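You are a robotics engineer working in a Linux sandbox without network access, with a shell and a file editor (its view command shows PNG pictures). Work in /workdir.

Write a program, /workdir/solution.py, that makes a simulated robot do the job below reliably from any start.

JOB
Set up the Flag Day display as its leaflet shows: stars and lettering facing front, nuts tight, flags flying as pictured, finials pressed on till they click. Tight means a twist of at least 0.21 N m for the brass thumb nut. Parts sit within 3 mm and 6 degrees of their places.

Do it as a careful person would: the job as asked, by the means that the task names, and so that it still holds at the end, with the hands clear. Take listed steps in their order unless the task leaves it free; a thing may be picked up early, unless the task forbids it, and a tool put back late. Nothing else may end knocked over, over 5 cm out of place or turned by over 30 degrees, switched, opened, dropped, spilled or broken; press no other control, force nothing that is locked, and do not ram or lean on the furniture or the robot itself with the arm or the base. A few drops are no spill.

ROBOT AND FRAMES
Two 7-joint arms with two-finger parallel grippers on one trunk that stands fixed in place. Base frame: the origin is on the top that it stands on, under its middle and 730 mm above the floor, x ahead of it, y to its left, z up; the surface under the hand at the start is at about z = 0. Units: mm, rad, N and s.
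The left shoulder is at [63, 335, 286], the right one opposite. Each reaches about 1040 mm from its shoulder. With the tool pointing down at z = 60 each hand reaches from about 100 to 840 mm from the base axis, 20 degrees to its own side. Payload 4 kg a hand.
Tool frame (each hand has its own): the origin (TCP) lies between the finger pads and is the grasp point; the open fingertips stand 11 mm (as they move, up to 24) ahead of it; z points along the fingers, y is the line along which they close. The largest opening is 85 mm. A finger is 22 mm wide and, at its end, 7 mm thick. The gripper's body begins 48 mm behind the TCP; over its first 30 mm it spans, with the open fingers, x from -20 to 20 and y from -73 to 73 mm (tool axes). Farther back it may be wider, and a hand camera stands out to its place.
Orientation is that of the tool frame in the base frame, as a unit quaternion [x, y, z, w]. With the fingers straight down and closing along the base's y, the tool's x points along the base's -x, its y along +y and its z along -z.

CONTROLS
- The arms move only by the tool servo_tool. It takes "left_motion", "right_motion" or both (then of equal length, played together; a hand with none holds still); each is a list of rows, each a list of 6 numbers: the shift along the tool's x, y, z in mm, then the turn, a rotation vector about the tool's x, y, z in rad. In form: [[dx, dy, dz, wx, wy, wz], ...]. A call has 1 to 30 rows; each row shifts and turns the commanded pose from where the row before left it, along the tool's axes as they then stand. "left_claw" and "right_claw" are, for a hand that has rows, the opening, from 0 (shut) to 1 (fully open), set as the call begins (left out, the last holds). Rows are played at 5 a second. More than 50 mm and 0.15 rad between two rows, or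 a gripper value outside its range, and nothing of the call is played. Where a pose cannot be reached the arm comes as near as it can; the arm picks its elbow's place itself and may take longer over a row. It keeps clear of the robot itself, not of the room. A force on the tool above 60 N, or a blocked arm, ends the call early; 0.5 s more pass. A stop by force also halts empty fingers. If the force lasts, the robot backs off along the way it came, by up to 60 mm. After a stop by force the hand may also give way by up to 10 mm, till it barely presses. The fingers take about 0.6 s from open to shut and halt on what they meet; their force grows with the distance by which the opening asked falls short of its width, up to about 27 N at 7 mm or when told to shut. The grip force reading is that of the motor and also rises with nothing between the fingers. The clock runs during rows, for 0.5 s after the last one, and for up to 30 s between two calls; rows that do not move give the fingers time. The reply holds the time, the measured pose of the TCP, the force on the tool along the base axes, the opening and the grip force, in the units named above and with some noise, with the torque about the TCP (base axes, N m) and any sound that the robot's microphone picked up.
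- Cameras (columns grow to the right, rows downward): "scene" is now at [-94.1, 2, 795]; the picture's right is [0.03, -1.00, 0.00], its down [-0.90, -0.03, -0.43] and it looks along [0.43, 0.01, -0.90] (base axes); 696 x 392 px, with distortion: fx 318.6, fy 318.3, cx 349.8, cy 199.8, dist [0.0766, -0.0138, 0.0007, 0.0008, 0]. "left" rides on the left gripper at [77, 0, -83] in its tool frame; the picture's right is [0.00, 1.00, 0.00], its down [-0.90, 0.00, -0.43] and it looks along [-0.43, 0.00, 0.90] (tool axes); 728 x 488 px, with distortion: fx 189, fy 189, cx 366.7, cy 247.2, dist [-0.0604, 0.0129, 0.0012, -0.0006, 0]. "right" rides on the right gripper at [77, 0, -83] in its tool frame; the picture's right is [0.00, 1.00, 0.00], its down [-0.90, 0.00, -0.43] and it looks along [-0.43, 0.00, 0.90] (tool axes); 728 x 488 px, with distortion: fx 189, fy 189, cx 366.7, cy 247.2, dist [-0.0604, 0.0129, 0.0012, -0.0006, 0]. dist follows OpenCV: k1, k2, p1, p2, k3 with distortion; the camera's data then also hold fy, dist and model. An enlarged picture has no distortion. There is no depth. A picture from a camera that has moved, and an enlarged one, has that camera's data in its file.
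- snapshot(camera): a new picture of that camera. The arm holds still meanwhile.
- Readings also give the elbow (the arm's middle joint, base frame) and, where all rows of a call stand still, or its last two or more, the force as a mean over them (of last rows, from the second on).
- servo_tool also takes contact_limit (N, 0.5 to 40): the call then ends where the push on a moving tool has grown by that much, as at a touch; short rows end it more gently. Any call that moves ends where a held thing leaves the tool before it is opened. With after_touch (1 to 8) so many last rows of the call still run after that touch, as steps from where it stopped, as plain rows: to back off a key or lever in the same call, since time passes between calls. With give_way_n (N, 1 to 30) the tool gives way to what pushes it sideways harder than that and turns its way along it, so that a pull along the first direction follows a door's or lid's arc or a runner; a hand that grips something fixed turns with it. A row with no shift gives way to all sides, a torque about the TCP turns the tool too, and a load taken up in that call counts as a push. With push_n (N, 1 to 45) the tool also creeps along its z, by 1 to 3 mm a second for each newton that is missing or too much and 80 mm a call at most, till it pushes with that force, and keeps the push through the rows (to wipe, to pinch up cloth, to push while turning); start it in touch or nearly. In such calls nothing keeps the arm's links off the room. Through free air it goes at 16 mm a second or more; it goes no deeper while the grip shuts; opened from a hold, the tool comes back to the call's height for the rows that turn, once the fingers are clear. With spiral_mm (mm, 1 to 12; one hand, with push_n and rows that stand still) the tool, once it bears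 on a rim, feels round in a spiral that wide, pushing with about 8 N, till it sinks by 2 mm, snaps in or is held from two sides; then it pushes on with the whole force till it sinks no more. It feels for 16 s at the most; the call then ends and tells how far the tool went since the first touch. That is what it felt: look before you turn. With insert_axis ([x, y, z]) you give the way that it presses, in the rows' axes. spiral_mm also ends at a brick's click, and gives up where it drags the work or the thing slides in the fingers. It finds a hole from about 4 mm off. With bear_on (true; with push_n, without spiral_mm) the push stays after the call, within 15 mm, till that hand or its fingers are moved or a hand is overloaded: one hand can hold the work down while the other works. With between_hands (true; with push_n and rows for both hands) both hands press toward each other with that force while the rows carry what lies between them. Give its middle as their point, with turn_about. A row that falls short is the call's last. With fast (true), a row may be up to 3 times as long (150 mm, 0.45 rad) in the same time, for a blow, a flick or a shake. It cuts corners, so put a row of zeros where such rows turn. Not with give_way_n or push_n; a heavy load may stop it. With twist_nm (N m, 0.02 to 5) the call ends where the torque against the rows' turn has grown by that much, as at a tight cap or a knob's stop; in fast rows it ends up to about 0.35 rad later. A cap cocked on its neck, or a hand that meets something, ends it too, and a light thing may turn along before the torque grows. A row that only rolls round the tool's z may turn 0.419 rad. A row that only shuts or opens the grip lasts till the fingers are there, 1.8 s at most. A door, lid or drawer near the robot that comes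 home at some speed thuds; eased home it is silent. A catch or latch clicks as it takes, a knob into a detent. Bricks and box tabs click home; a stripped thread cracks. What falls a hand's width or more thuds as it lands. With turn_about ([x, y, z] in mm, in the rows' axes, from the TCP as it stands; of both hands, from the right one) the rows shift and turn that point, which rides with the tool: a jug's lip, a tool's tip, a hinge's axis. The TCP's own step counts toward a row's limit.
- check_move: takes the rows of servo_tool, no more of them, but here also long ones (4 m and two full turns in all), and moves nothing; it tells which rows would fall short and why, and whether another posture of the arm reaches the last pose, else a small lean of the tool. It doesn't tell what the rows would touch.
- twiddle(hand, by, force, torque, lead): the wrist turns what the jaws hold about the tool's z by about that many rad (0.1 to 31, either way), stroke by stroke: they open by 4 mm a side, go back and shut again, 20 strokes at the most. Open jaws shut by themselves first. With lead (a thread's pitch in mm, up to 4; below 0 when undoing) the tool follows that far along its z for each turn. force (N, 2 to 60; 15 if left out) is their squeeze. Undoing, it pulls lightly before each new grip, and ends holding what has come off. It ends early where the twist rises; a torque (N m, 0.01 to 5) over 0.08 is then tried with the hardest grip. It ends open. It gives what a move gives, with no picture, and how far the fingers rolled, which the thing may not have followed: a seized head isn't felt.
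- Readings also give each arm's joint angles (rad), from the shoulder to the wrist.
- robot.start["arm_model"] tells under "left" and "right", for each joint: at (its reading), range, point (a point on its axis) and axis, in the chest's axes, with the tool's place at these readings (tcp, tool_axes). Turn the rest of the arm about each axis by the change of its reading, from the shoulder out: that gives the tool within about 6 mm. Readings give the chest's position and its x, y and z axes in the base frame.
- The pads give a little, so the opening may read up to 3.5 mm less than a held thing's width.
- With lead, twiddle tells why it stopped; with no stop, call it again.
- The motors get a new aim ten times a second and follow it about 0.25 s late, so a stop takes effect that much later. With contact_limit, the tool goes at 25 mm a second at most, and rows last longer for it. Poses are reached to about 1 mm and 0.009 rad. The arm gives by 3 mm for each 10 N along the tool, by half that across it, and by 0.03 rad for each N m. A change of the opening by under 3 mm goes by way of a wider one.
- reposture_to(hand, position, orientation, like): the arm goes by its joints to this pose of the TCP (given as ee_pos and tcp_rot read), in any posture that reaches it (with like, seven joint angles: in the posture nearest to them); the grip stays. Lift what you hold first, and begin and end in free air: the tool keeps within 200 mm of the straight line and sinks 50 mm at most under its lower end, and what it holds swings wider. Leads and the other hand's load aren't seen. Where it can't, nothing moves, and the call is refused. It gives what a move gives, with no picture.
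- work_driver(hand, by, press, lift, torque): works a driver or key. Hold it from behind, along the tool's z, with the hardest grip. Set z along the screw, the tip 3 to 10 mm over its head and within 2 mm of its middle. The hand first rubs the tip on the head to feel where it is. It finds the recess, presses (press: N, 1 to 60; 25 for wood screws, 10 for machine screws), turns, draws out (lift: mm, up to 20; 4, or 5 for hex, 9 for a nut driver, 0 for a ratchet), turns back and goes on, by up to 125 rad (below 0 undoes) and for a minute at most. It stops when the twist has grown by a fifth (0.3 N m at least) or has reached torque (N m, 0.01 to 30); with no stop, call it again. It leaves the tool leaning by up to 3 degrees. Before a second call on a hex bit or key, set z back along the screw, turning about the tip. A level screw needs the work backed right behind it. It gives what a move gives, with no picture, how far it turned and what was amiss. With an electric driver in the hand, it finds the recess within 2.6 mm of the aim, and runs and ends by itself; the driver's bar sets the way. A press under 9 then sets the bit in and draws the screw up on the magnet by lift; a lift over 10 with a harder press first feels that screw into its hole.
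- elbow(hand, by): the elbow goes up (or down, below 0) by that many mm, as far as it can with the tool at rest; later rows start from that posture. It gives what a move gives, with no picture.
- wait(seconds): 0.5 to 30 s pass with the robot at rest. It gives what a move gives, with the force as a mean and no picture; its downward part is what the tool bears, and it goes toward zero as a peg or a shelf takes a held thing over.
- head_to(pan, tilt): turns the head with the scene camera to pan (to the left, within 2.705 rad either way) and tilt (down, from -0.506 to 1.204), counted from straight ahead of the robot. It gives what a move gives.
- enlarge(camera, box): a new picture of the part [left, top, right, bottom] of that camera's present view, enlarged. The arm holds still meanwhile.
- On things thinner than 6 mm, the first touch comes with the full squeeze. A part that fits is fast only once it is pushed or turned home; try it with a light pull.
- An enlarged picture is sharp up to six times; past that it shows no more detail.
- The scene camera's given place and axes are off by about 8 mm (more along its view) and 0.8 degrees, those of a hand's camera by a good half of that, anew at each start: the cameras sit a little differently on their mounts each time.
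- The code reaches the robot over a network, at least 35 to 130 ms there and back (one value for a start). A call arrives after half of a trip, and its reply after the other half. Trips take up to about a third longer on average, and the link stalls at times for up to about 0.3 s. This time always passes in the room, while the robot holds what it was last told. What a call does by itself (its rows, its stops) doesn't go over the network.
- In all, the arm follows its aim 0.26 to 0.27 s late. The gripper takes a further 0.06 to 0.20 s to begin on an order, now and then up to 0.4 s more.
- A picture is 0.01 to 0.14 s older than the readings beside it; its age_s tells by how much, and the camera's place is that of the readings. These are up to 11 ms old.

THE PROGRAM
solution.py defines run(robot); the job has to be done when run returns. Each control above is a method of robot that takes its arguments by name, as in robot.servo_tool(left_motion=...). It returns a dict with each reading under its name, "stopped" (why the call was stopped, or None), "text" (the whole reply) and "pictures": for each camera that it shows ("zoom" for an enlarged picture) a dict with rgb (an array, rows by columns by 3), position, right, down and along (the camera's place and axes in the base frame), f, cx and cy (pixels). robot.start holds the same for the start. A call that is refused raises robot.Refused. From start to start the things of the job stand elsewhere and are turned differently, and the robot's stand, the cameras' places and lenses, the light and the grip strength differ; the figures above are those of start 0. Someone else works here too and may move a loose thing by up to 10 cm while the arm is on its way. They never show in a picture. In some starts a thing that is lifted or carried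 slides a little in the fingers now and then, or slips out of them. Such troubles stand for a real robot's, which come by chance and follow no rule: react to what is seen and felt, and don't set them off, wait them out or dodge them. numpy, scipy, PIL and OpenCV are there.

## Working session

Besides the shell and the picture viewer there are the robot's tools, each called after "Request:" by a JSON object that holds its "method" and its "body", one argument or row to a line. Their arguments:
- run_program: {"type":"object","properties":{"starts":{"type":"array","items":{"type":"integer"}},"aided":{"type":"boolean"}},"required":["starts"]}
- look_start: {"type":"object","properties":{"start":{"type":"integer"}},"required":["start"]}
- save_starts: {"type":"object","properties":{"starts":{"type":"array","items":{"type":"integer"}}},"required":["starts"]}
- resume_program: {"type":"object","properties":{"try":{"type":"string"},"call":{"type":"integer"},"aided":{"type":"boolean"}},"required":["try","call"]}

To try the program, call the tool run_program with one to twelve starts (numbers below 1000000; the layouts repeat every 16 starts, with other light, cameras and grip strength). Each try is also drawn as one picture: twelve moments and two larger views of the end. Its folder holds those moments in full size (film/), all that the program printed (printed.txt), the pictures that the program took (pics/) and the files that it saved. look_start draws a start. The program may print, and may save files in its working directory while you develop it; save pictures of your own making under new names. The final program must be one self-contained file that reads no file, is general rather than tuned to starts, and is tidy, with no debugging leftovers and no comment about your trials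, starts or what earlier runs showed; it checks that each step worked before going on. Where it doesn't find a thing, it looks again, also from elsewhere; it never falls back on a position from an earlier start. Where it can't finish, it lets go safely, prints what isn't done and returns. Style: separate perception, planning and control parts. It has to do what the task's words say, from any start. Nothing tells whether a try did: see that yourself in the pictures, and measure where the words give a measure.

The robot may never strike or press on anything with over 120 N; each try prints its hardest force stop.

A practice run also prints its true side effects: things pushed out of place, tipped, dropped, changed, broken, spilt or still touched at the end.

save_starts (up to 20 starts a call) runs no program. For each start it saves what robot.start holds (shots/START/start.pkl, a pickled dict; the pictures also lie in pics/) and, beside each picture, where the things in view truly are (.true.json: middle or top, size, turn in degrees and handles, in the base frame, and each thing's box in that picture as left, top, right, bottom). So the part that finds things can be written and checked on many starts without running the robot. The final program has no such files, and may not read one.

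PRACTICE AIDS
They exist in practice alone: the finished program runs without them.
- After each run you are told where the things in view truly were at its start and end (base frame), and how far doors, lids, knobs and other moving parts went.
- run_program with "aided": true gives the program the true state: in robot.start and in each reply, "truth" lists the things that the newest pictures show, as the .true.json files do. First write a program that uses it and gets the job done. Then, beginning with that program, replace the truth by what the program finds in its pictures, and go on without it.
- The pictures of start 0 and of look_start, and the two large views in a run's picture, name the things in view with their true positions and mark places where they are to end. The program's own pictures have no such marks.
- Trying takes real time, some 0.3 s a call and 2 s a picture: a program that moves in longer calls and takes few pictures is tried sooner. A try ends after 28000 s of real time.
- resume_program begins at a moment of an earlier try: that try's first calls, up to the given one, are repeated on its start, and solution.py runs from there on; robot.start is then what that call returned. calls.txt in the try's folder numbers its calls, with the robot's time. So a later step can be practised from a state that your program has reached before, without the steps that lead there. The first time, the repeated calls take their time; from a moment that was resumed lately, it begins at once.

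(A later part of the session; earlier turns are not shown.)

```bash
cd /workdir; sed -n 1,300p src/b_perception.py
```

```text
# ======================================================================================
# Perception
# ======================================================================================

def ramp(value, off, on):
    return np.clip((value - off) / (on - off), 0, 1)


# Colour classes, from the logarithms of red/green, blue/green and brightness relative to the table's wood.
COLOURS = {
    "gold": lambda r, b, light: ramp(b + np.minimum(r, 0) - np.clip(light, 0, 0.2), -0.33, -0.55) * ramp(np.abs(r - 0.15), 0.55, 0.35),
    "red": lambda r, b, light: ramp(r, 0.35, 0.65),
    "blue": lambda r, b, light: ramp(b, 0.4, 0.6) * ramp(r, 0.2, 0.05) * ramp(light, 0.1, -0.2),
    "iron": lambda r, b, light: ramp(b, 0.05, 0.18) * ramp(b, 0.6, 0.45) * ramp(np.abs(r + 0.15), 0.35, 0.2)
    * ramp(light, -0.2, -0.45),
    "white": lambda r, b, light: ramp(b - r, 0.06, 0.2) * ramp(b, 0.5, 0.38) * ramp(light, -0.7, -0.45)
    * ramp(r, -0.45, -0.3),
}


class View:
    """A picture as a pinhole camera sees it, with that camera's pose."""

    def __init__(self, picture, pose):
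        self.rgb, self.pose = np.ascontiguousarray(picture["rgb"]), pose
        self.f, self.centre = picture["f"], np.array([picture["cx"], picture["cy"]])
        if "dist" in picture:
            lens = np.array([[self.f, 0, picture["cx"]], [0, picture["fy"], picture["cy"]], [0, 0, 1]])
            flat = np.array([[self.f, 0, picture["cx"]], [0, self.f, picture["cy"]], [0, 0, 1]])
            self.rgb = cv2.undistort(self.rgb, lens, np.asarray(picture["dist"], float), None, flat)
        self.size = np.array(self.rgb.shape[1::-1])
        self.smooth = cv2.GaussianBlur(self.rgb.astype(np.float32), (0, 0), 0.8)
        self.wood = None        # the table's colour in this camera
        self.tool = None        # the tool's pose, for a hand camera
        self.screens = []       # boxes that hide what lies behind them
        self._classes = {}

    @property
    def eye(self):
        return self.pose[:3, 3]

    def pinhole(self, local):
        return local[..., :2] / np.maximum(local[..., 2:], 1.0) * self.f + self.centre

    def project(self, points):
        return self.pinhole(carry(inverse(self.pose), points))

    def depth(self, points):
        return carry(inverse(self.pose), points)[..., 2]

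    def ground(self, pixel, z):
        """The point at height z that the pixel shows."""
        ray = self.pose[:3, :3] @ np.append((np.asarray(pixel) - self.centre) / self.f, 1.0)
        return self.eye + ray * (z - self.eye[2]) / min(ray[2], -1e-3)

    def within(self, pixels, border=3):
        return ((pixels >= border) & (pixels < self.size - 1 - border)).all(axis=-1)

    def shows(self, points):
        shown = self.within(self.project(points)) & (self.depth(points) > 10)
        for box in self.screens:
            shown &= ~box.hides(self.eye, points)
        return shown

    def tints(self):
        logs = np.log((self.smooth + 3) / (self.wood + 3)).astype(np.float32)
        return logs[..., 0] - logs[..., 1], logs[..., 2] - logs[..., 1], logs[..., 1]

    def likeness(self, colour):
        if colour not in self._classes:
            self._classes[colour] = COLOURS[colour](*self.tints()).astype(np.float32)
        return self._classes[colour]

    def evidence(self, colour):
        """+1 where a pixel has the colour, -1 where it has not, 0 where the view is blocked."""
        signed = 2 * self.likeness(colour) - 1
        for box in self.screens:
            if self.depth(box.corners()).min() > 5:
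                paint(signed, [self.project(box.corners())], 0.0)
        return signed


def sample(image, pixels):
    pixels = np.asarray(pixels, np.float32)
    grid = pixels.reshape(-1, pixels.shape[-2], 2)
    values = cv2.remap(image, grid, None, cv2.INTER_LINEAR, borderMode=cv2.BORDER_CONSTANT)
    return values.reshape(pixels.shape[:-1] + image.shape[2:])


def paint(image, pixel_sets, value):
    for pixels in pixel_sets:
        hull = cv2.convexHull(np.clip(pixels * 8, -3e5, 3e5).round().astype(np.int32))
        cv2.fillConvexPoly(image, hull, value, shift=3)
    return image


def wood_colour(view):
    """The table's colour: the median of the wood-like pixels in front of the robot."""
    points = np.array(list(product(range(120, 560, 8), range(-350, 350, 8), [0])), float)
    colours = sample(view.smooth, view.project(points[view.shows(points)])) + 1
    red, blue = np.log(colours[:, 0] / colours[:, 1]), np.log(colours[:, 2] / colours[:, 1])
    warmth = np.where((colours[:, 1] > 45) & (red < 0.6), red - blue, 0.0)
    typical = np.percentile(warmth, 75)
    return np.median(colours[np.abs(warmth - typical) < 0.08], axis=0)


# ---- Fitting a shape's edges to pictures ----

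def walk(corners, pixels, spacing):
    """Points and directions along a closed polygon, about that many pixels apart."""
    lengths = np.minimum(np.linalg.norm(np.roll(pixels, -1, axis=0) - pixels, axis=1), 1500.0)
    ends = np.cumsum(lengths)
    marks = np.linspace(0, ends[-1], max(20, int(ends[-1] / spacing)), endpoint=False) + 0.01 * ends[-1]
    marks %= ends[-1] + 1e-9
    side = np.minimum(np.searchsorted(ends, marks), len(ends) - 1)
    steps = (np.roll(corners, -1, axis=0) - corners)[side]
    share = 1 - (ends[side] - marks) / (lengths[side] + 1e-9)
    return corners[side] + steps * np.clip(share, 0, 1)[:, None], unit(steps)


OUTLINE, HOLE, CREASE = range(3)
STRONG = 12     # a step in colour that counts as an edge whatever the colours are


def visible_edges(shape, local, view):
    """Points on the shape's edges in its own frame, their outward directions in the picture, and their kinds.
    local is the shape's pose in the camera's frame."""
    def pixels_of(points):
        return view.pinhole(carry(local, points))

    def dots(loop, kind):
        points, along = walk(loop, pixels_of(loop), 5.0)
        tangent = unit(pixels_of(points + 0.05 * along) - pixels_of(points))
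        winding = np.sign(cv2.contourArea(pixels_of(loop).astype(np.float32), oriented=True))
        normals = winding * np.c_[tangent[:, 1], -tangent[:, 0]]
        keep = (kind == HOLE) | ((sample(cover, pixels_of(points) + 2.5 * normals) < 60) == (kind == OUTLINE))
        return points[keep], normals[keep], np.full(keep.sum(), kind)

    def facing(rim):
        return unit(np.cross(rim[1] - rim[0], rim[2] - rim[1])) @ unit(inverse(local)[:3, 3] - rim[0])

    loops = [piece[cv2.convexHull(pixels_of(piece).astype(np.float32), returnPoints=False).ravel()] for piece in shape.pieces]
    cover = paint(np.zeros(view.size[::-1], np.uint8), [pixels_of(loop) for loop in loops], 255)
    found = [dots(loop, OUTLINE) for loop in loops] + [dots(rim, HOLE) for rim in shape.holes if facing(rim) > 0.6]
    found += [dots(rim, CREASE) for rim in shape.creases if facing(rim) > 0.2]
    points, normals, kinds = (np.concatenate(column) for column in zip(*found))
    shown = view.shows(carry(view.pose @ local, points))
    return points[shown], normals[shown], kinds[shown]


def find_edges(view, colour, pixels, normals, kinds, reach, fringe):
    """For each pixel, how far along its normal the picture's edge lies, and whether there is one.
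    Colours are judged fringe pixels to either side of the edge, since shiny things mirror their background near it."""
    offsets, kinds = np.arange(-reach - 3, reach + 3.01, 0.5), kinds[:, None]
    line = pixels[:, None] + offsets[None, :, None] * normals[:, None]
    across = np.c_[-normals[:, 1], normals[:, 0]][:, None]
    profile = sum(sample(view.smooth, line + k * across) for k in (-1.2, 0, 1.2)) / 3
    inside, outside = (sample(view.likeness(colour), line[:, 6:-6] + k * normals[:, None]) for k in (-fringe, fringe))
    change = profile[:, 4:] - profile[:, :-4]
    slope = np.where(kinds == HOLE, np.maximum(change.sum(axis=2), 0) / np.sqrt(3), np.linalg.norm(change, axis=2))
    middle = slope[:, 4:-4]
    peak = (middle >= slope[:, 3:-5]) & (middle >= slope[:, 5:-3]) & (middle > 4)
    fitting = np.choose(kinds, [(0.1 + inside) * (1.15 - outside), 1 / (1 + profile[:, :-12].mean(axis=2) / 15), 0.5 + inside])
    score = peak * np.sqrt(middle) * fitting * np.exp(-0.5 * (offsets[6:-6] / (0.8 * reach)) ** 2)
    rows, best = np.arange(len(pixels)), score.argmax(axis=1)
    before, at, after = (slope[rows, best + 4 + k] for k in (-2, 0, 2))
    fine = np.clip(0.5 * (before - after) / np.minimum(before - 2 * at + after, -1e-6), -0.5, 0.5)
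    sure = (kinds != OUTLINE) | (inside > 0.2) | (middle > STRONG)
    return offsets[6:-6][best] + fine, (sure & (score > 0))[rows, best]


def swung(pose, axes, turns):
    """The pose, turned in several ways about the x and y of the axes."""
    moves = np.tile(np.eye(4), (len(turns), 1, 1))
    moves[:, :3, :3] = Rotation.from_rotvec(np.c_[turns, np.zeros(len(turns))]).as_matrix()
    return axes @ moves @ inverse(axes) @ pose


def edge_scores(shape, view, guess, poses):
    """For each of these poses near the guess, how well the shape's edges lie on those of the picture, from 0 to 1."""
    points, normals, _ = visible_edges(shape, inverse(view.pose) @ guess, view)
    if len(points) < 8:
        return np.zeros(len(poses))
    pixels = view.project(carry_each(poses, points))
    across = normals * max(1.0, 0.25 * view.f / np.median(view.depth(carry(guess, points))))
    along = across[:, ::-1] * (-1, 1)
    steps, slants = (np.linalg.norm(sample(view.smooth, pixels + way) - sample(view.smooth, pixels - way), axis=2) for way in (across, along))
    strength = np.maximum(steps - slants, 0) * view.within(pixels, 6)
    weights = 1 / (3 + (normals @ normals.T > 0.85).sum(axis=1))      # a long straight edge tells no more than a short one
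    return strength / (strength + 8) @ weights / weights.sum()


def disc(radius, pitch):
    spots = np.array(list(product(np.arange(-radius, radius + 1e-6, pitch), repeat=2)))
    return spots[np.linalg.norm(spots, axis=1) <= radius]


@dataclass(eq=False)
class Fit:
    values: np.ndarray          # the fitted parameters
    spread: np.ndarray          # their standard errors
    count: int = 0              # the number of points on the visible outline that the pictures confirm
    total: int = 0              # the number of all its points
    weakest: float = 0.0        # the confirmed share of its least confirmed side
    pose: np.ndarray = None

    @property
    def support(self):
        return self.count / max(self.total, 1)

    @property
    def score(self):
        return 2 * self.count - self.total

    def holds(self, support=0.6, weakest=0.0):
        return self.support >= support and self.weakest >= weakest and self.count >= 15


def weakest_side(normals, confirmed):
    """The least share of confirmed points among the four sides of an outline."""
    angles = np.arctan2(normals[:, 1], normals[:, 0])
    sides = np.round((angles - np.angle(np.exp(4j * angles).sum()) / 4) / (np.pi / 2)).astype(int) % 4
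    return min((confirmed[sides == side].mean() for side in range(4) if np.sum(sides == side) >= 3), default=0.0)


@dataclass(eq=False)
class Edges:
    """A shape's visible edge points and where one picture shows them."""
    view: View
    points: np.ndarray
    normals: np.ndarray
    kinds: np.ndarray
    seen_at: np.ndarray
    found: np.ndarray
    tolerance: np.ndarray

    def misses(self, local):
        return ((self.view.pinhole(carry(local, self.points)) - self.seen_at) * self.normals).sum(axis=1)


def match_edges(shape, local, view, reach):
    points, normals, kinds = visible_edges(shape, local, view)
    if not len(points):
        return None
    placed = carry(local, points)
    pixels, per_mm = view.pinhole(placed), view.f / np.median(placed[:, 2])
    span = int(np.clip(max(reach, 0.7) * per_mm, 3, 70))
    offset, found = find_edges(view, shape.colour, pixels, normals, kinds, span, max(3.0, 0.9 * per_mm))
    return Edges(view, points, normals, kinds, pixels + offset[:, None] * normals, found, np.full(len(points), span / 6))


def align(shape, views, local_pose, sigma, reach):
    """Finds the parameters for which the shape's edges meet those of the pictures.
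    local_pose(values, view) is the shape's pose in the camera's frame; sigma is each parameter's prior spread, and
    reach is how many mm the edges may be off at first."""
    def gather(name):
        return np.concatenate([getattr(edges, name) for edges in matches])

    def misses(trial):
        return np.concatenate([edges.misses(local_pose(trial, edges.view)) for edges in matches])

    sigma = np.asarray(sigma, float)
    free, values = np.flatnonzero(sigma), np.zeros(len(sigma))
    for share in (1.0, 1.0, 0.5, 0.25, 0.0, 0.0, 0.0):
        matches = [edges for view in views if (edges := match_edges(shape, local_pose(values, view), view, share * reach))]
        if not matches or gather("found").sum() < 8:
            return Fit(values, sigma)
        found, tolerance, on_outline = gather("found"), gather("tolerance"), gather("kinds") == OUTLINE
        errors = misses(values)
        slopes = [(misses(values + 1e-4 * sigma * np.eye(len(sigma))[k]) - errors) / 1e-4 for k in free]
        slopes, swell = np.transpose(slopes + [0.5 * on_outline]), 0.0      # blur makes a whole outline swell or shrink
        for loosen in (4, 2, 1, 1, 1):
            weights = found / (1 + (errors / (loosen * tolerance)) ** 2) / (2 * tolerance) ** 2
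            normal = slopes.T @ (slopes * weights[:, None]) + np.eye(len(free) + 1)
            step = -np.linalg.solve(normal, slopes.T @ (weights * errors) + np.append(values[free] / sigma[free], swell))
            values[free] += step[:-1] * sigma[free]
            errors, swell = errors + slopes @ step, swell + step[-1]
    spread = sigma.copy()
    spread[free] *= np.sqrt(np.diag(np.linalg.inv(normal)))[:-1]
    confirmed = (found & (np.abs(errors) < 3 * tolerance))[on_outline]
    return Fit(values, spread, int(confirmed.sum()), len(confirmed), weakest_side(gather("normals")[on_outline], confirmed))


def fit_pose(shape, views, guess, axes, sigma, reach):
    """Refines a pose by shifts along and turns about the given axes."""
    rest = inverse(axes) @ guess
    fit = align(shape, views, lambda values, view: inverse(view.pose) @ axes @ nudge(values) @ rest, sigma, reach)
    fit.pose = axes @ nudge(fit.values) @ rest
    return fit


def fit_on_table(shape, views, guess, reach):
    spin = 0.3 if shape.period or guess[2, 2] < 0.9 else 0.0
    return fit_pose(shape, views, guess, frame(guess[:3, 3]), (30, 30, 0, 0, 0, spin), reach)


def grip_axes(view, part, pads):
    """Axes at the middle of the pads: y along the closing line, z along the part's."""
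```

```bash
cd /workdir; sed -n 300,590p src/b_perception.py
```

```text
    """Axes at the middle of the pads: y along the closing line, z along the part's."""
    return from_axes(pads, (np.cross(view.tool[:3, 1], part[:3, 2]), view.tool[:3, 1], part[:3, 2]))


def fit_held(shape, view, guess, pads, slide, pivot, reach=6):
    """A part between the fingers, which may have slid along its own z and pivoted about the pads by about that much."""
    sigma = (2, 0.7, slide, 0.01, pivot, 0.2 if shape is NUT else 0.005)
    return fit_pose(shape, [view], guess, grip_axes(view, guess, pads), sigma, reach)


def colour_breaks(view, poses):
    """For a staff in each of these poses, the greatest step in colour along the middle of its lower end (if that shows)."""
    near_rim = STAFF_RADIUS * unit(carry(inverse(poses[0]), view.eye) * (1, 1, 0)) + 1.5 * Z
    ends = carry_each(poses, near_rim[None])
    rays = unit(ends - view.eye)
    line = ends + np.arange(1.0, 16, 0.5)[:, None] * unit(np.cross(rays, np.cross(poses[:, None, :3, 2], rays)))
    shown = view.shows(line.reshape(-1, 3)).reshape(len(poses), -1)
    steps = np.linalg.norm(np.diff(sample(view.smooth, view.project(line)), axis=1), axis=2)
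    return np.where(shown[:, 5], (steps[:, :-4] * np.logical_and.accumulate(shown, axis=1)[:, 5:]).max(axis=1), np.inf)


def locate_held_staff(shape, view, guess, pads):
    """A staff between the fingers, by its lower end, which must not be mistaken for the rim of a hole behind it."""
    axes, length = frame(pads, view.tool[:3, :3]), np.linalg.norm(guess[:3, 3] - pads)
    asides, swings = np.arange(-2.4, 2.5, 0.4), np.arange(-35, 35, 0.35)
    poses = swung(guess, axes, np.array(list(product(asides, swings))) / length).reshape(len(asides), -1, 4, 4)
    tolls = 0.3 * ramp(colour_breaks(view, poses[len(asides) // 2]), 5, 20) + 0.1 * np.tanh(np.abs(swings) / 12)
    scores = edge_scores(shape, view, guess, poses.reshape(-1, 4, 4)) - np.tile(tolls, len(asides))
    start = poses.reshape(-1, 4, 4)[scores.argmax()] if view.shows(guess[None, :3, 3])[0] else guess
    return fit_held(shape, view, start, pads, 0.1, 0.01, 0)


def locate_held_plaque(view, guess, pads):
    """The plaque between the fingers. It is seen edge-on, so only its two ends tell how it has slid and pivoted."""
    axes = grip_axes(view, guess, pads)
    centred = fit_pose(PLAQUE, [view], guess, axes, (0, 0.7, 0, 0.01, 0, 0.005), 2).pose
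    moves = np.array(list(product(np.arange(-14, 14, 0.4), np.arange(-0.3, 0.3, 0.008))))
    poses = swung(centred, axes, np.outer(moves[:, 1], (0, 1)))
    poses[:, :3, 3] += np.outer(moves[:, 0], axes[:3, 2])
    tolls = 0.12 * np.tanh(np.linalg.norm(moves / (12, 0.15), axis=1))
    start = poses[(edge_scores(PLAQUE, view, centred, poses) - tolls).argmax()]
    return fit_pose(PLAQUE, [view], start, axes, (0.5, 0.3, 0.5, 0.005, 0.01, 0.003), 0)


def locate_held(shape, view, guess, pads, slide):
    """A part between the fingers, which may have moved far from the guess, or not at all."""
    def merit(fit):
        return fit.support + 0.2 * fit.weakest + 0.002 * fit.count - 0.2 * angle_between(guess, fit.pose)

    if shape in FLAGS.values():
        return locate_held_staff(shape, view, guess, pads)
    if shape is PLAQUE:
        return locate_held_plaque(view, guess, pads)
    axes, extent = frame(pads, view.tool[:3, :3]), np.linalg.norm(carry(guess, shape.points) - pads, axis=1).max()
    firm, fit = fit_held(shape, view, guess, pads, 0.1, 0.02), fit_held(shape, view, guess, pads, slide, 0.06)
    if not (firm.holds(0.75) or fit.holds(0.75)):
        pivots = np.arange(0, 0.9, min(10 / extent, 0.25))
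        moves = [nudge((x, 0, z, 0, pivot, 0)) for pivot in {*pivots, *-pivots} for x, z in product((0, -8, 8), (0, 8))]
        fit = max((fit_held(shape, view, axes @ move @ inverse(axes) @ guess, pads, slide, 0.06) for move in moves), key=merit)
    near = abs((inverse(guess) @ fit.pose)[2, 3]) < 1.8 and guess[:3, 2] @ fit.pose[:3, 2] > np.cos(0.06)
    return firm if firm.support > fit.support - (0.1 if near else 0.03) else fit


def fit_mount(views, mount, foot):
    """The camera's true place on the hand and the foot's pose, from pictures of the foot taken from several sides."""
    def local_pose(values, view):
        return inverse(view.tool @ mount @ nudge(values[6:])) @ foot @ nudge(values)

    fit = align(FOOT, views, local_pose, (30, 30, 0, 0, 0, 0.2, 10, 10, 10, 0.03, 0.03, 0.03), 14)
    fit.pose = foot @ nudge(fit.values)
    return fit, mount @ nudge(fit.values[6:])


# ---- Finding things whose place is not known ----

def match_outline(view, signed, shape, pose):
    """Slides the shape's outline over the evidence near that pose.
    Returns the best pose, how many pixels it explains, and how well it is filled and set off from its surroundings."""
    centre = shape.points.mean(axis=0)
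    for _ in range(2):
        outlines = [view.project(carry(pose, piece)) for piece in shape.pieces]
        low, high = np.vstack(outlines).min(axis=0), np.vstack(outlines).max(axis=0)
        zoom, rim, slack = 72 / (high - low).max(), 6, 34
        size = np.ceil((high - low) * zoom).astype(int) + 2 * rim + 1
        body = paint(np.zeros(size[::-1], np.float32), [(points - low) * zoom + rim for points in outlines], 1.0)
        halo = cv2.dilate(body, np.ones((2 * rim + 1,) * 2)) - cv2.dilate(body, np.ones((5, 5)))
        warp = np.c_[zoom * np.eye(2), rim + slack - zoom * low]
        patch = cv2.warpAffine(signed, warp, tuple(int(n) for n in size + 2 * slack))
        filled, around = (cv2.matchTemplate(patch, kernel / max(kernel.sum(), 1), cv2.TM_CCORR) for kernel in (body, halo))
        row, column = np.unravel_index((filled - 0.5 * around).argmax(), filled.shape)
        middle = carry(pose, centre)
        moved = view.ground(view.project(middle) + (np.array([column, row]) - slack) / zoom, middle[2])
        pose = shift(*(moved - middle)) @ pose
    return pose, filled[row, column] * body.sum() / zoom ** 2, filled[row, column], -around[row, column]


def find_on_table(view, shapes, allowed=lambda point: True):
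    """All things of these shapes, which share a colour, that the view shows lying on the table: (shape, fit) pairs."""
    signed, found = view.evidence(shapes[0].colour), []
    if shapes[0].colour == "white":
        signed = cv2.morphologyEx(signed, cv2.MORPH_CLOSE, np.ones((5, 5)))
    for _ in range(2):
        count, labels, stats, centres = cv2.connectedComponentsWithStats((signed > 0.2).astype(np.uint8))
        known = len(found)
        for blob in sorted(range(1, count), key=lambda k: -stats[k, cv2.CC_STAT_AREA])[:25]:
            trials = []
            for shape in shapes:
                trials += [(shape, *match_outline(view, signed, shape, pose))
                           for pose in guesses_for(view, shape, centres[blob], stats[blob, cv2.CC_STAT_AREA], allowed)]
            trials = [trial for trial in trials if trial[3] > 0.25 and trial[4] > 0.25]
            for shape, pose, *_ in sorted(trials, key=lambda trial: -trial[2] * (1 + trial[4]))[:2]:
                fit = fit_on_table(shape, [view], pose, 8 if shape.period else 3)
                if fit.holds(0.5):
                    found.append((shape, fit))
                    paint(signed, [view.project(carry(fit.pose, 1.1 * piece)) for piece in shape.pieces], -0.3)
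                    break
        if len(found) == known:
            break
    return found


def guesses_for(view, shape, pixel, area, allowed):
    """Poses of the shape that would give a blob of about that area at that pixel."""
    points = shape.points
    for rest in shape.rests:
        middle = carry(rest, points.mean(axis=0))
        spot = view.ground(pixel, middle[2])
        if area < 12 or not allowed(spot):
            continue
        period = shape.period if rest[2, 2] > 0.9 else 2 * np.pi
        for yaw in np.arange(0, period + 1e-3 * (period == 0), 12 * DEG):
            pose = on_table(spot[0], spot[1], yaw) @ shift(-middle[0], -middle[1]) @ rest
            if view.depth(carry(pose, points)).min() > 20:
                full = cv2.contourArea(cv2.convexHull(view.project(carry(pose, points)).astype(np.float32)))
                if 0.3 < area / max(full, 1) < 3:
                    yield pose


def vote(views, colour, inside, outside, xs, ys):
    """For each shift (x, y) of two point sets, how well the first has the colour and the second has not."""
    grid = np.stack(np.meshgrid(xs, ys, [0.0], indexing="ij"), axis=-1)[:, :, 0]
    score = np.zeros(grid.shape[:2])
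    for view in views:
        signed = view.evidence(colour)
        for points, sign in ((inside, 1), (outside, -1)):
            for point in points:
                score += sign * sample(signed, view.project(grid + point)) / len(points)
    return score / (2 * len(views))


def find_leaflets(view):
    """The poses of the leaflets that lean at the back of the table."""
    lean, found = turn(-LEAFLET_LEAN * X), []
    along, up = np.linspace(-0.95, 0.95, 10) * LEAFLET_HALF, np.linspace(10, 90, 5)
    inside, outside = ([(x, 0, gap) for x in along] + [(side * (LEAFLET_HALF - gap), 0, z) for side in (-1, 1) for z in up]
                       for gap in (6, -9))
    xs, ys, yaws = np.arange(300, 760, 5.0), np.arange(-600, 1100, 8.0), np.arange(-114, -65, 3) * DEG
    scores = np.array([vote([view], "white", carry(turn(yaw * Z) @ lean, inside), carry(turn(yaw * Z) @ lean, outside), xs, ys)
                       for yaw in yaws])
    while scores.max() > 0.45:
        k, i, j = np.unravel_index(scores.argmax(), scores.shape)
        found.append(on_table(xs[i], ys[j], yaws[k]))
        scores[:, :, np.abs(ys - ys[j]) < 2 * LEAFLET_HALF] = 0
    return found


def find_table_edge(views, ys):
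    """The y, among those given, at which the wood gives way to the wall on its right; None if that does not show."""
    xs, counts = np.arange(0, 640, 6.0), 0
    sides = [np.array(list(product(xs, ys + aside, [0.0]))) for aside in (-14, -5, 5, 14)]
    for view in views:
        shown = np.all([view.shows(points) for points in sides], axis=0).reshape(len(xs), -1)
        far, wall, wood, near = (sample(view.tints()[1], view.project(points.reshape(len(xs), -1, 3))) for points in sides)
        step = np.minimum(far, wall + 0.04) - np.maximum(near, wood - 0.04)
        counts += (shown & (step > 0.07) & (np.abs(near) < 0.15)).sum(axis=0)
    return ys[counts.argmax()] if counts.max() > 50 else None


def staff_votes(views, colour, xs, ys):
    """For each spot (x, y), how much it looks as if a staff of that colour stood there in the rack."""
    heights = np.linspace(RACK_TOP + 5, RACK_FLOOR + STAFF_LENGTH[colour] - 5, 14)
    bare = heights[heights < RACK_FLOOR + STAFF_LENGTH[colour] - BANNER_DROP - BANNER_HEIGHT]
    votes = 0
    for view in views:
        beside = 11 * unit(np.cross(Z, (xs.mean(), ys.mean(), 0) - view.eye))
        flanks = [z * Z + side * beside for z in bare for side in (-1, 1)]
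        votes = votes + vote([view], colour, [z * Z for z in heights], flanks, xs, ys) / len(views)
    return votes.astype(np.float32)


def find_rack(views, xs, ys, colours):
    """The pose of the rack, found by its staffs of the given colours, and the votes for a staff in each of its slots."""
    maps = {colour: staff_votes(views, colour, xs, ys) for colour in set(colours)}
    cells = np.stack(np.meshgrid(np.arange(len(ys)), np.arange(len(xs))), axis=-1)
    best = (0.0, None, None)
    for yaw in np.arange(-150, -30, 0.5) * DEG:
        offsets = [carry(turn(yaw * Z), (0, -k * RACK_PITCH, 0))[1::-1] / (xs[1] - xs[0]) for k in range(len(RACK_ORDER))]
        votes = np.array([sample(maps[colour], cells + offset) if colour in maps else np.zeros(cells.shape[:2])
                          for colour, offset in zip(RACK_ORDER, offsets)])
        total = np.maximum(votes, 0).sum(axis=0)
        i, j = np.unravel_index(total.argmax(), total.shape)
        if total[i, j] > best[0]:
            best = (total[i, j], on_table(xs[i], ys[j], yaw), votes[:, i, j])
    return best[1:]


def fit_staff(shape, view, guess, pivot, lean):
    """A staff that stands in a hole, by its top. It may have swayed about that height, and leans by lean besides."""
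    length, sways = STAFF_LENGTH[shape.colour], disc(10, 0.3)
    poses = swung(guess, guess @ shift(z=pivot), sways / (length - pivot))
    start = poses[(edge_scores(shape, view, guess, poses) - 0.0015 * (sways ** 2).sum(axis=1)).argmax()]
    return fit_pose(shape, [view], start, start @ shift(z=length), (0.6, 0.6, 0, lean, lean, 0), 0)


def fit_mounted_staff(shape, view, guess):
    """A staff that should be home in its socket, where it can lean a little."""
    axes = guess @ shift(z=SOCKET_DEPTH / 2)
    fit = fit_pose(shape, [view], guess, axes, (0.4, 0.4, 3, 0.02, 0.02, 0), 6)
    return fit if abs(fit.values[2]) > 3 else fit_pose(shape, [view], guess, axes, (0.4, 0.4, 0, 0.02, 0.02, 0), 6)


def fit_crowned_staff(shape, view, guess):
    """A mounted staff by the finial on it, which tells better how it leans. Returns the fits of both."""
    seat = finial_seat(shape.colour)
    finial = fit_pose(FINIAL, [view], guess @ seat, guess @ shift(z=SOCKET_DEPTH / 2), (0.3, 0.3, 0, 0.02, 0.02, 0), 7)
    axes = finial.pose @ shift(z=FINIAL_HEIGHT / 2)
    return fit_pose(shape, [view], finial.pose @ inverse(seat), axes, (0.1, 0.1, 0, 0.005, 0.005, 0), 2), finial


# ---- Which way round things are ----

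def brightness_at(views, points):
    """The median brightness at the points, in the views that show them; None if none does."""
    values = [sample(view.smooth, view.project(points))[view.shows(points)].mean(axis=1) for view in views]
    values = np.concatenate(values)
    return np.median(values) if len(values) else None


def face_by_holes(shape, views, pose):
    """The pose or its half turn, whichever puts the shape's holes on dark spots; None if that is not clear."""
    spots = np.array([rim.mean(axis=0) for rim in shape.holes])
    spots = spots[np.abs(spots[:, 1]) > 5]
    options = [pose, pose @ turn(np.pi * Z)]
    light = [brightness_at(views, carry(option, spots)) for option in options]
    if None in light or min(light) > 0.65 * max(light):
        return None
    return options[int(np.argmin(light))]


def face_by_lettering(views, pose):
    """The plaque's pose or its half turn, whichever has the lettering on the front; None if no face is in sight."""
    face = np.array(list(product(np.linspace(-45, 45, 60), [-3.0], np.linspace(24, 38, 12))))
    options = [pose, pose @ turn(np.pi * Z)]
    sights = [(-option[:3, 1] @ unit(view.eye - option[:3, 3]), k, view) for k, option in enumerate(options)
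              for view in views if view.shows(carry(option, face)).mean() > 0.6]
    facing, k, view = max(sights, key=lambda sight: sight[0], default=(0, 0, None))
    if facing < 0.2:
        return None
    points = carry(options[k], face)
    light = sample(view.tints()[2], view.project(points))[view.shows(points)]
    inked = np.percentile(light, 85) - np.percentile(light, 10) > 0.15
    return options[k if inked else 1 - k]


def banner_stripes(shape):
    """Points on the middle lines of a banner's stripes beside and below its canton, and +1 for red, -1 for white."""
    top = STAFF_LENGTH[shape.colour] - BANNER_DROP
    share, stripe = (grid.ravel() for grid in np.meshgrid(np.linspace(0.04, 0.97, 24), np.arange(13)))
    keep = (share > 0.45) | (stripe > 6)
    share, stripe = share[keep], stripe[keep]
    wave = 1.1 * np.sin(3 * np.pi * share + 0.35)
    points = np.c_[STAFF_RADIUS + share * BANNER_LENGTH, wave, top - (stripe + 0.5) * BANNER_HEIGHT / 13]
    return points, 1.0 - 2 * (stripe % 2)


def find_banner(shape, view, staff):
    """Turns the staff's pose about its axis till the banner's stripes meet those in the picture.
    Returns that pose and how well they agree, from 0 to 1."""
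    points, sign = banner_stripes(shape)
    redness, slides = view.tints()[0], np.arange(-2.0, 2.1, 0.5)[:, None, None] * Z

    def agreement(pose):
        shown = view.shows(carry(pose, points))
        seen = sample(redness, view.project(carry(pose, points + slides))) * shown
        seen = (seen - seen.sum(axis=1, keepdims=True) / max(shown.sum(), 1)) * shown
        return (unit(seen) @ unit(sign - sign.mean())).max()

    poses = [staff @ turn(angle * Z) for angle in np.arange(-np.pi, np.pi, 0.5 * DEG)]
    return max(((pose, agreement(pose)) for pose in poses), key=lambda option: option[1])
```

```bash
cd /workdir; cat src/d_control.py; cat dev/tail.py
```

```text
# ======================================================================================
# Control
# ======================================================================================

STILL = [0.0] * 6


class Link:
    """Calls the robot and keeps its newest readings."""

    def __init__(self, robot):
        self.robot, self.readings = robot, dict(robot.start)
        self.clicks = 0

    def call(self, control, **arguments):
        try:
            reply = getattr(self.robot, control)(**arguments)
        except self.robot.Refused as refusal:
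            raise Refusal(f"{control} was refused: {refusal}") from refusal
        self.readings.update(reply)
        self.clicks += any(sound in str(reply.get("heard")) for sound in ("snap", "click"))
        return reply


def stated_pose(picture):
    return from_axes(picture["position"], (picture["right"], picture["down"], picture["along"]))


class Camera:
    def __init__(self, link, name):
        self.link, self.name = link, name
        self.first = link.readings["pictures"][name]
        self.wood = None

    def take(self, pose, points):
        """A picture, enlarged so that it just holds the points if any are given; pose is where the camera is."""
        if points is None:
            return self.link.call("snapshot", camera=self.name)["pictures"][self.name]
        local = carry(inverse(pose), points)
        rays = np.c_[np.clip(local[:, :2] / np.maximum(local[:, 2:], 1.0), -2, 2), np.ones(len(local))]
        lens = np.array([[self.first["f"], 0, self.first["cx"]], [0, self.first["fy"], self.first["cy"]], [0, 0, 1]])
        pixels = cv2.projectPoints(rays, np.zeros(3), np.zeros(3), lens, np.asarray(self.first["dist"], float))[0][:, 0]
        size = np.array(self.first["rgb"].shape[1::-1])
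        low, high = np.clip(pixels.min(axis=0), 0, size), np.clip(pixels.max(axis=0), 0, size)
        span = size * np.clip(((high - low) / size).max(), 1 / 6, 1)
        corner = np.clip((low + high - span) / 2, 0, size - span)
        return self.link.call("enlarge", camera=self.name, box=[int(n) for n in (*corner, *(corner + span))])["pictures"]["zoom"]

    def view(self, picture, pose):
        view = View(picture, pose)
        if self.wood is None:
            self.wood = wood_colour(view)
        view.wood = self.wood
        return view


class Head:
    def __init__(self, link):
        self.link, self.camera = link, Camera(link, "scene")

    def look(self, pan):
        self.link.call("head_to", pan=float(pan), tilt=1.05)
        picture = self.camera.take(None, None)
        return self.camera.view(picture, stated_pose(picture))


def rows_through(poses):
    """Rows of servo_tool that lead from the first pose through the others."""
    steps = [inverse(a) @ b for a, b in zip(poses, poses[1:])]
    return [[float(value) for value in (*step[:3, 3], *rotation_vector(step))] for step in steps]


def rows_between(start, goal, pace):
    """Rows for the straight way between two poses, at most pace mm each."""
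    count = int(np.ceil(max(distance(start, goal) / pace, angle_between(start, goal) / 0.12, 1e-3)))
    return rows_through([blend(start, goal, share) for share in np.linspace(0, 1, count + 1)])


def rolling_rows(angle, sink=0.0, pace=0.41):
    """Rows that roll the tool about its z while it goes along it."""
    count = max(1, int(np.ceil(abs(angle) / pace)))
    return [[0.0, 0.0, float(sink / count), 0.0, 0.0, float(angle / count)]] * count


class Hand:
    """One arm with its gripper and its camera."""

    def __init__(self, link, side):
        self.link, self.side, self.camera = link, side, Camera(link, side)
        self.arm = Arm(side, link.readings["arm_model"][side], from_axes(link.readings["chest position"], link.readings["chest axes"]))
        self.stated_mount = inverse(self.arm.forward(self.posture[None])[0][0]) @ stated_pose(self.camera.first)
        self.mount, self.calibrated = self.stated_mount, False
        self.aim = self.tool                        # the commanded pose, which rows are counted from
        self.load, self.in_hand = None, None        # the shape that is held, and its pose in the tool frame

    def reading(self, name):
        return np.array(self.link.readings[f"{self.side}_{name}"], float)

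    @property
    def tool(self):
        return frame(self.reading("ee_pos"), Rotation.from_quat(self.reading("tcp_rot")).as_matrix())

    @property
    def posture(self):
        return self.reading("joint angles")

    @property
    def opening(self):
        return float(self.reading("gripper_width"))

    @property
    def held(self):
        return self.tool @ self.in_hand

    def bulk(self):
        return carried_bulk(self.load, self.in_hand, self.opening) if self.load else hand_balls(self.opening)

    def load_boxes(self):
        return [box.moved(self.held) for box in self.load.boxes] if self.load else []

    def rightmost(self):
        """The least y of the arm and its hand."""
        centres, radii = self.arm.link_balls(self.posture[None])
        bulk = self.bulk()
        return min((centres[0, :, 1] - radii).min(), (carry(self.tool, bulk[:, :3])[:, 1] - bulk[:, 3]).min())

    def look(self, points=None, screens=()):
        """A view of the points. The picture's axes tell the tool's turn more finely than its reading does."""
        picture = self.camera.take(self.tool @ self.mount, points)
        tool = frame(self.reading("ee_pos"), (stated_pose(picture) @ inverse(self.stated_mount))[:3, :3])
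        view = self.camera.view(picture, tool @ self.mount)
        view.tool, view.screens = tool, [box.moved(tool) for box in hand_boxes(self.opening)] + list(screens)
        return view

    def sees(self, points, across):
        """Whether the camera has the points in a near and free view that is not edge-on to the plane with that normal."""
        camera = self.tool @ self.mount
        local = carry(inverse(camera), points)
        inside = (np.abs(local[:, :2]) < local[:, 2:] * (1.3, 0.9)).all() and local[:, 2].max() < 380
        hidden = any(box.moved(self.tool).hides(camera[:3, 3], points).any() for box in hand_boxes(self.opening))
        return inside and not hidden and abs(unit(camera[:3, 3] - points.mean(axis=0)) @ across) > 0.4

    def play(self, rows, opening=None, **options):
        """Plays rows and keeps track of the commanded pose. Returns the reply."""
        if opening is not None:
            options[f"{self.side}_claw"] = float(np.clip(opening / FULL_OPENING, 0, 1))
        reply = self.link.call("servo_tool", **{f"{self.side}_motion": rows}, **options)
        line = [self.aim]
        for row in rows:
            line += [line[-1] @ nudge(np.multiply(row, share)) for share in np.linspace(0.1, 1, 10)]
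        if "push_n" in options or "give_way_n" in options or "twist_nm" in options and reply["stopped"]:
            self.aim = self.tool
        elif reply["stopped"]:
            self.aim = min(line, key=lambda pose: distance(pose, self.tool) + 100 * angle_between(pose, self.tool))
        else:
            self.aim = line[-1]
        if reply["stopped"] and not options.keys() & {"contact_limit", "push_n", "twist_nm"}:
            raise Setback(f"the {self.side} arm was stopped: {reply['stopped']}")
        return reply

    def follow(self, poses, pace=30.0):
        """Goes straight from one of the poses to the next."""
        rows = [row for start, goal in zip([self.aim, *poses], poses) for row in rows_between(start, goal, pace)] + [STILL]
        for first in range(0, len(rows), 30):
            self.play(rows[first:first + 30])
        if distance(self.tool, poses[-1]) > 12 or angle_between(self.tool, poses[-1]) > 0.15:
            self.aim = self.tool
            raise Setback(f"the {self.side} arm fell short of its goal")

    def glide(self, goal, pace=30.0):
        self.follow([goal], pace)

    def feel_towards(self, goal, force, pace=5.0, **options):
        """Goes straight towards the pose till it is there or meets that force. Returns the reply."""
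        rows = rows_between(self.aim, goal, max(pace, distance(self.aim, goal) / 28))
        return self.play(rows + [STILL], contact_limit=force, **options)

    def move_by(self, way, pace=12.0):
        self.glide(frame(way) @ self.aim, pace)

    def swing(self, posture):
        """Goes by the joints to the posture; where that is refused, takes the tool along the same path by rows."""
        tool = self.arm.forward(posture[None])[0][0]
        try:
            reply = self.link.call("reposture_to", hand=self.side, position=tool[:3, 3].tolist(), like=posture.tolist(),
                                   orientation=Rotation.from_matrix(tool[:3, :3]).as_quat().tolist())
        except Refusal:
            return self.follow(self.arm.forward(np.linspace(self.posture, posture, 16)[1:])[0], 40.0)
        self.aim = tool
        if reply["stopped"] or distance(self.tool, tool) > 12:
            self.aim = self.tool
            raise Setback(f"the {self.side} arm did not get across: {reply['stopped']}")

    def travel(self, goal, posture, boxes):
        """Takes the tool, with what it holds, around the boxes to the pose."""
        if np.abs(posture - self.posture).max() < 0.12 and distance(self.tool, goal) < 25:
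            return self.glide(goal)
        route = plan_route(self.arm, self.tool, self.posture, goal, posture, self.bulk(), boxes)
        out = self.arm.forward(route[:1])[0][0]
        if distance(self.tool, out) > 5:
            self.glide(out)
        for stop in route[1:]:
            self.swing(stop)
        if distance(self.aim, goal) > 2:
            self.glide(goal)

    def set_fingers(self, opening):
        if abs(opening - self.opening) > 1.5:
            self.play([STILL] * 2, opening)

    def squeeze(self):
        self.play([STILL] * 3, 0.0)

    def holds(self, width):
        return width - 4.5 < self.opening < width + 2.5


# ---------------- development only ----------------
import os as _os, pickle as _pickle, time as _time, traceback as _tb, sys as _sys
_LOG = open('log.txt', 'w', buffering=1); _N = [0, 0]; _T0 = _time.time()
def _f(a):
    if isinstance(a, Fit): return 'fit[sup %.2f/%.2f n %d v %s mr %s sd %s]' % (a.support, a.weakest, a.count, np.round(a.values[:3], 2), np.round(a.values[3:6] * 1e3, 1), np.round(a.spread[:3], 2))
    if isinstance(a, np.ndarray) and a.shape == (4, 4): return '<%.2f %.2f %.2f | %.2f %.2f %.2f>' % (*a[:3, 3], *(Rotation.from_matrix(a[:3, :3]).as_euler('xyz') / DEG))
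    if isinstance(a, np.ndarray): return str(np.round(a, 2).tolist())
    if isinstance(a, (float, np.floating)): return '%.2f' % a
    return str(a)
def trace(*a, show=None):
    tag = ''
    if show:
        v, shape, pose = show; im = v.rgb.copy()
        pts, n, h = visible_edges(shape, inverse(v.pose) @ pose, v)
        for u, hh in zip(v.project(carry(pose, pts)), h): cv2.circle(im, (int(u[0] * 16), int(u[1] * 16)), 12, (255, 255, 0) if hh else (0, 255, 0), -1, cv2.LINE_AA, 4)
        _N[1] += 1; tag = ' @o%03d' % _N[1]; cv2.imwrite('o%03d.jpg' % _N[1], im[:, :, ::-1], [1, 90])
    _LOG.write('* ' + ' '.join(_f(x) for x in a) + tag + '\n')
def true_state(job, step):
    t = job.link.readings.get('truth'); key = step.shape.name.split()[0]
    if t:
        for x in (t['things'] if isinstance(t, dict) else t):
            if key in x['name'] and ('flag' in x['name']) == ('flag' in step.shape.name or key == 'plaque') and np.linalg.norm(np.array(x['centre']) - step.goal()[:3, 3]) < 140: _LOG.write('  truth %s\n' % {k: v for k, v in x.items() if k != 'box'})
_SHAPES = {s.name: s for s in [FOOT, PLINTH, ARCH, NUT, FINIAL, LEAFLET, PLAQUE, *FLAGS.values()]}
_SHAPES['in holder'] = PLAQUE_IN_HOLDER; _SHAPES['fallen'] = FALLEN_FINIAL; _JOB = []
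_init = Job.__init__
def _init2(self, robot): _init(self, robot); _JOB[:] = [self]
Job.__init__ = _init2
def _name(s): return s and next(k for k, v in _SHAPES.items() if v is s)
def _state(job):
    P = job.place; steps = [job.foot] + [s for st in job.stages for s in st]; T = P.room.things()
    ix = lambda t: T.index(t) if t in T else None
    return dict(things=[(t.shape.name, t.pose, t.certainty, _name(t.outline)) for t in T], steps={s.name: ix(s.thing) for s in steps},
                room={k: [ix(t) for t in getattr(P.room, k)] for k in ('leaflets', 'loose', 'mounted')},
                stands={'rack' if b is RACK else 'holder': p for b, p in P.room.stands.items()}, searches=P.searches, limit=P.room.right_limit, hand=P.hand.side, wood=P.head.camera.wood,
                hands={s: (h.stated_mount, h.mount, h.calibrated, h.camera.wood, h.load and h.load.name, h.in_hand, h.aim) for s, h in P.hands.items()},
                readings={k: v for k, v in P.link.readings.items() if k != 'pictures'}, start=P.link.robot.first, last=job.last_spot,
                source=job.handling and job.handling.source and job.handling.source.pose)
def checkpoint(place, step=None, **extra):
    _pickle.dump((_state(_JOB[0]), step and step.name, extra), open('state_%d.pkl' % _N[0], 'wb')); _LOG.write('# checkpoint %d\n' % _N[0])
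def _restore(robot, path):
    S, stepname, extra = _pickle.load(open(path, 'rb')); now = robot.start; robot.start = robot.first = S['start']
    job = Job(robot); P = job.place; P.link.readings.update(S['readings']); P.link.readings.update({k: v for k, v in now.items() if k != 'pictures'})
    T = [Thing(_SHAPES[t[0]], t[1], t[2], _SHAPES.get(t[3]) if len(t) > 3 else None) for t in S['things']]; P.room.foot = T[0]
    for k, v in S['room'].items(): setattr(P.room, k, [T[i] for i in v])
    steps = {s.name: s for s in [job.foot] + [s for st in job.stages for s in st]}
    for n, i in S['steps'].items(): steps[n].thing = None if i is None else T[i]
    if isinstance(S['stands'], dict): P.room.stands = {RACK if k == 'rack' else HOLDER: p for k, p in S['stands'].items()}; P.searches = S['searches']
    else: P.room.stands = {k: p @ inverse(k.pose) for p, h in S['stands'][2:] for k in (RACK, HOLDER) if np.allclose(h, k.half)}
    P.room.right_limit = S['limit']; P.hand = P.hands[S['hand']]; P.head.camera.wood = S['wood']; job.last_spot = S.get('last')
    for s, (sm, m, c, w, l, ih, aim) in S['hands'].items():
        h = P.hands[s]; h.aim = aim; h.stated_mount, h.mount, h.calibrated, h.camera.wood, h.load, h.in_hand = sm, m, c, w, l and _SHAPES[l], ih
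    if stepname:
        H = job.handling = Handling(P, steps[stepname]); H.like = extra.get('like'); H.way_out = H.goal()[:3, 2]
        if S.get('source') is not None: H.source = Thing(H.shape, S['source'])
    return job
def _short(l):
    for a, b in (('np.float64', ''), (" hand): the force on the tool changed by as much as was asked; the commanded pose now lies on the row's line, as far along as the tool got", ') TOUCH'), ('stopped=stopped in ', ''), ("'camera': ", ''), ("'contact_limit'", 'lim'), ("'right_claw'", 'claw'), ("'left_claw'", 'claw'), (', ', ' '), ('[0.0 0.0 0.0]', '0')): l = l.replace(a, b)
    return l
class _Spy:
    def __init__(s, r): s.r, s.start, s.first, s.Refused = r, r.start, r.start, r.Refused
    def __getattr__(s, name):
        def call(**k):
            side = k.get('hand') or ('left' if 'left_motion' in k else 'right'); rows = k.get(side + '_motion')
            a = {x: (round(y, 2) if isinstance(y, float) else y) for x, y in k.items() if 'motion' not in x and x not in ('position', 'orientation', 'like', 'hand')}
            try: r = getattr(s.r, name)(**k)
            except s.Refused as e: _LOG.write('REFUSED %s %s %s\n' % (name, k, e)); raise
            _N[0] += 1; line = '%d %s %s' % (_N[0], name[:5], a or '')
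            if rows: line += ' %dr%s' % (len(rows), _f(np.sum(rows, axis=0)[:3]))
            if side + '_ee_pos' in r and name not in ('head_to',):
                line += ' %s t%.0f p%s F%s w%s g%.0f' % (side[0], r['clock'], r[side + '_ee_pos'], r[side + '_force'], r[side + '_gripper_width'], r[side + '_grasp_force'])
                if 'like' in k: line += ' dq%.2f' % np.abs(np.array(k['like']) - r[side + '_joint angles']).max()
                known = tuple(x + ':' for x in r)
                line += ' ' + ' | '.join(l for l in r['text'].split('\n') if l.strip() and not l.startswith(known))
                line += ''.join(' %s=%s' % (x, r[x]) for x in r if r[x] is not None and 'joints allow' not in x and not x.startswith('stopped in') and x not in ('text', 'pictures', 'clock', 'truth') and not x.startswith(('left_', 'right_', 'chest', 'head ')))
            _LOG.write(_short(line) + '\n'); return r
        return call
_look = Hand.look
def _keep(self, *a, **k):
    v = _look(self, *a, **k)
    _pickle.dump(dict(png=cv2.imencode('.png', v.rgb)[1], pose=v.pose, f=v.f, centre=v.centre, wood=v.wood, tool=v.tool, opening=self.opening, in_hand=self.in_hand,
                      screens=[(type(b).__name__, b.pose, b.half) for b in v.screens]), open('v%d.pkl' % _N[0], 'wb')); return v
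Hand.look = _keep
_fetch = Handling.fetch; DROP = {}
def _fetch_and_drop(self, plan):
    _fetch(self, plan)
    if 'truth' in self.place.link.robot.first and self.step.name in DROP:
        up, tip = DROP.pop(self.step.name); h = self.hand; trace('TEST DROP', up, tip)
        h.glide(shift(z=up) @ h.aim @ turn(tip * Y)); h.play([STILL] * 2, self.step.width + 6); h.squeeze()
    if 'truth' in self.place.link.robot.first and self.step.name in SHIFT:
        dx, dy, a = SHIFT.pop(self.step.name); trace('TEST SHIFT', self.room.foot.pose); self.room.move_foot(shift(dx, dy) @ self.room.foot.pose @ turn(a * Z))
SHIFT = {}; DROPS = {}
Handling.fetch = _fetch_and_drop
_run = run
def run(robot):
    spy = _Spy(robot)
    t = robot.start.get('truth')
    for x in ((t['things'] if isinstance(t, dict) else t) if t else []):
        for k, v in DROPS.items():
            if 'foot' in x['name'] and np.linalg.norm(np.array(x['centre'][:2]) - k) < 4: DROP.update(v)
    try:
        if RESUME:
            _N[0] = int(RESUME.split('_')[-1][:-4]); experiment(_restore(spy, RESUME))
        else: _run(spy)
    except Exception: _LOG.write(_tb.format_exc()); print(_tb.format_exc()[-600:])
    _LOG.write('END real %.0f s\n' % (_time.time() - _T0))
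def experiment(job):
    if job.handling: H = job.handling; H.measure_grip(); H.insert(); H.let_go(); H.inspect(); job.handling = None
    job.do_all()
RESUME = None
```

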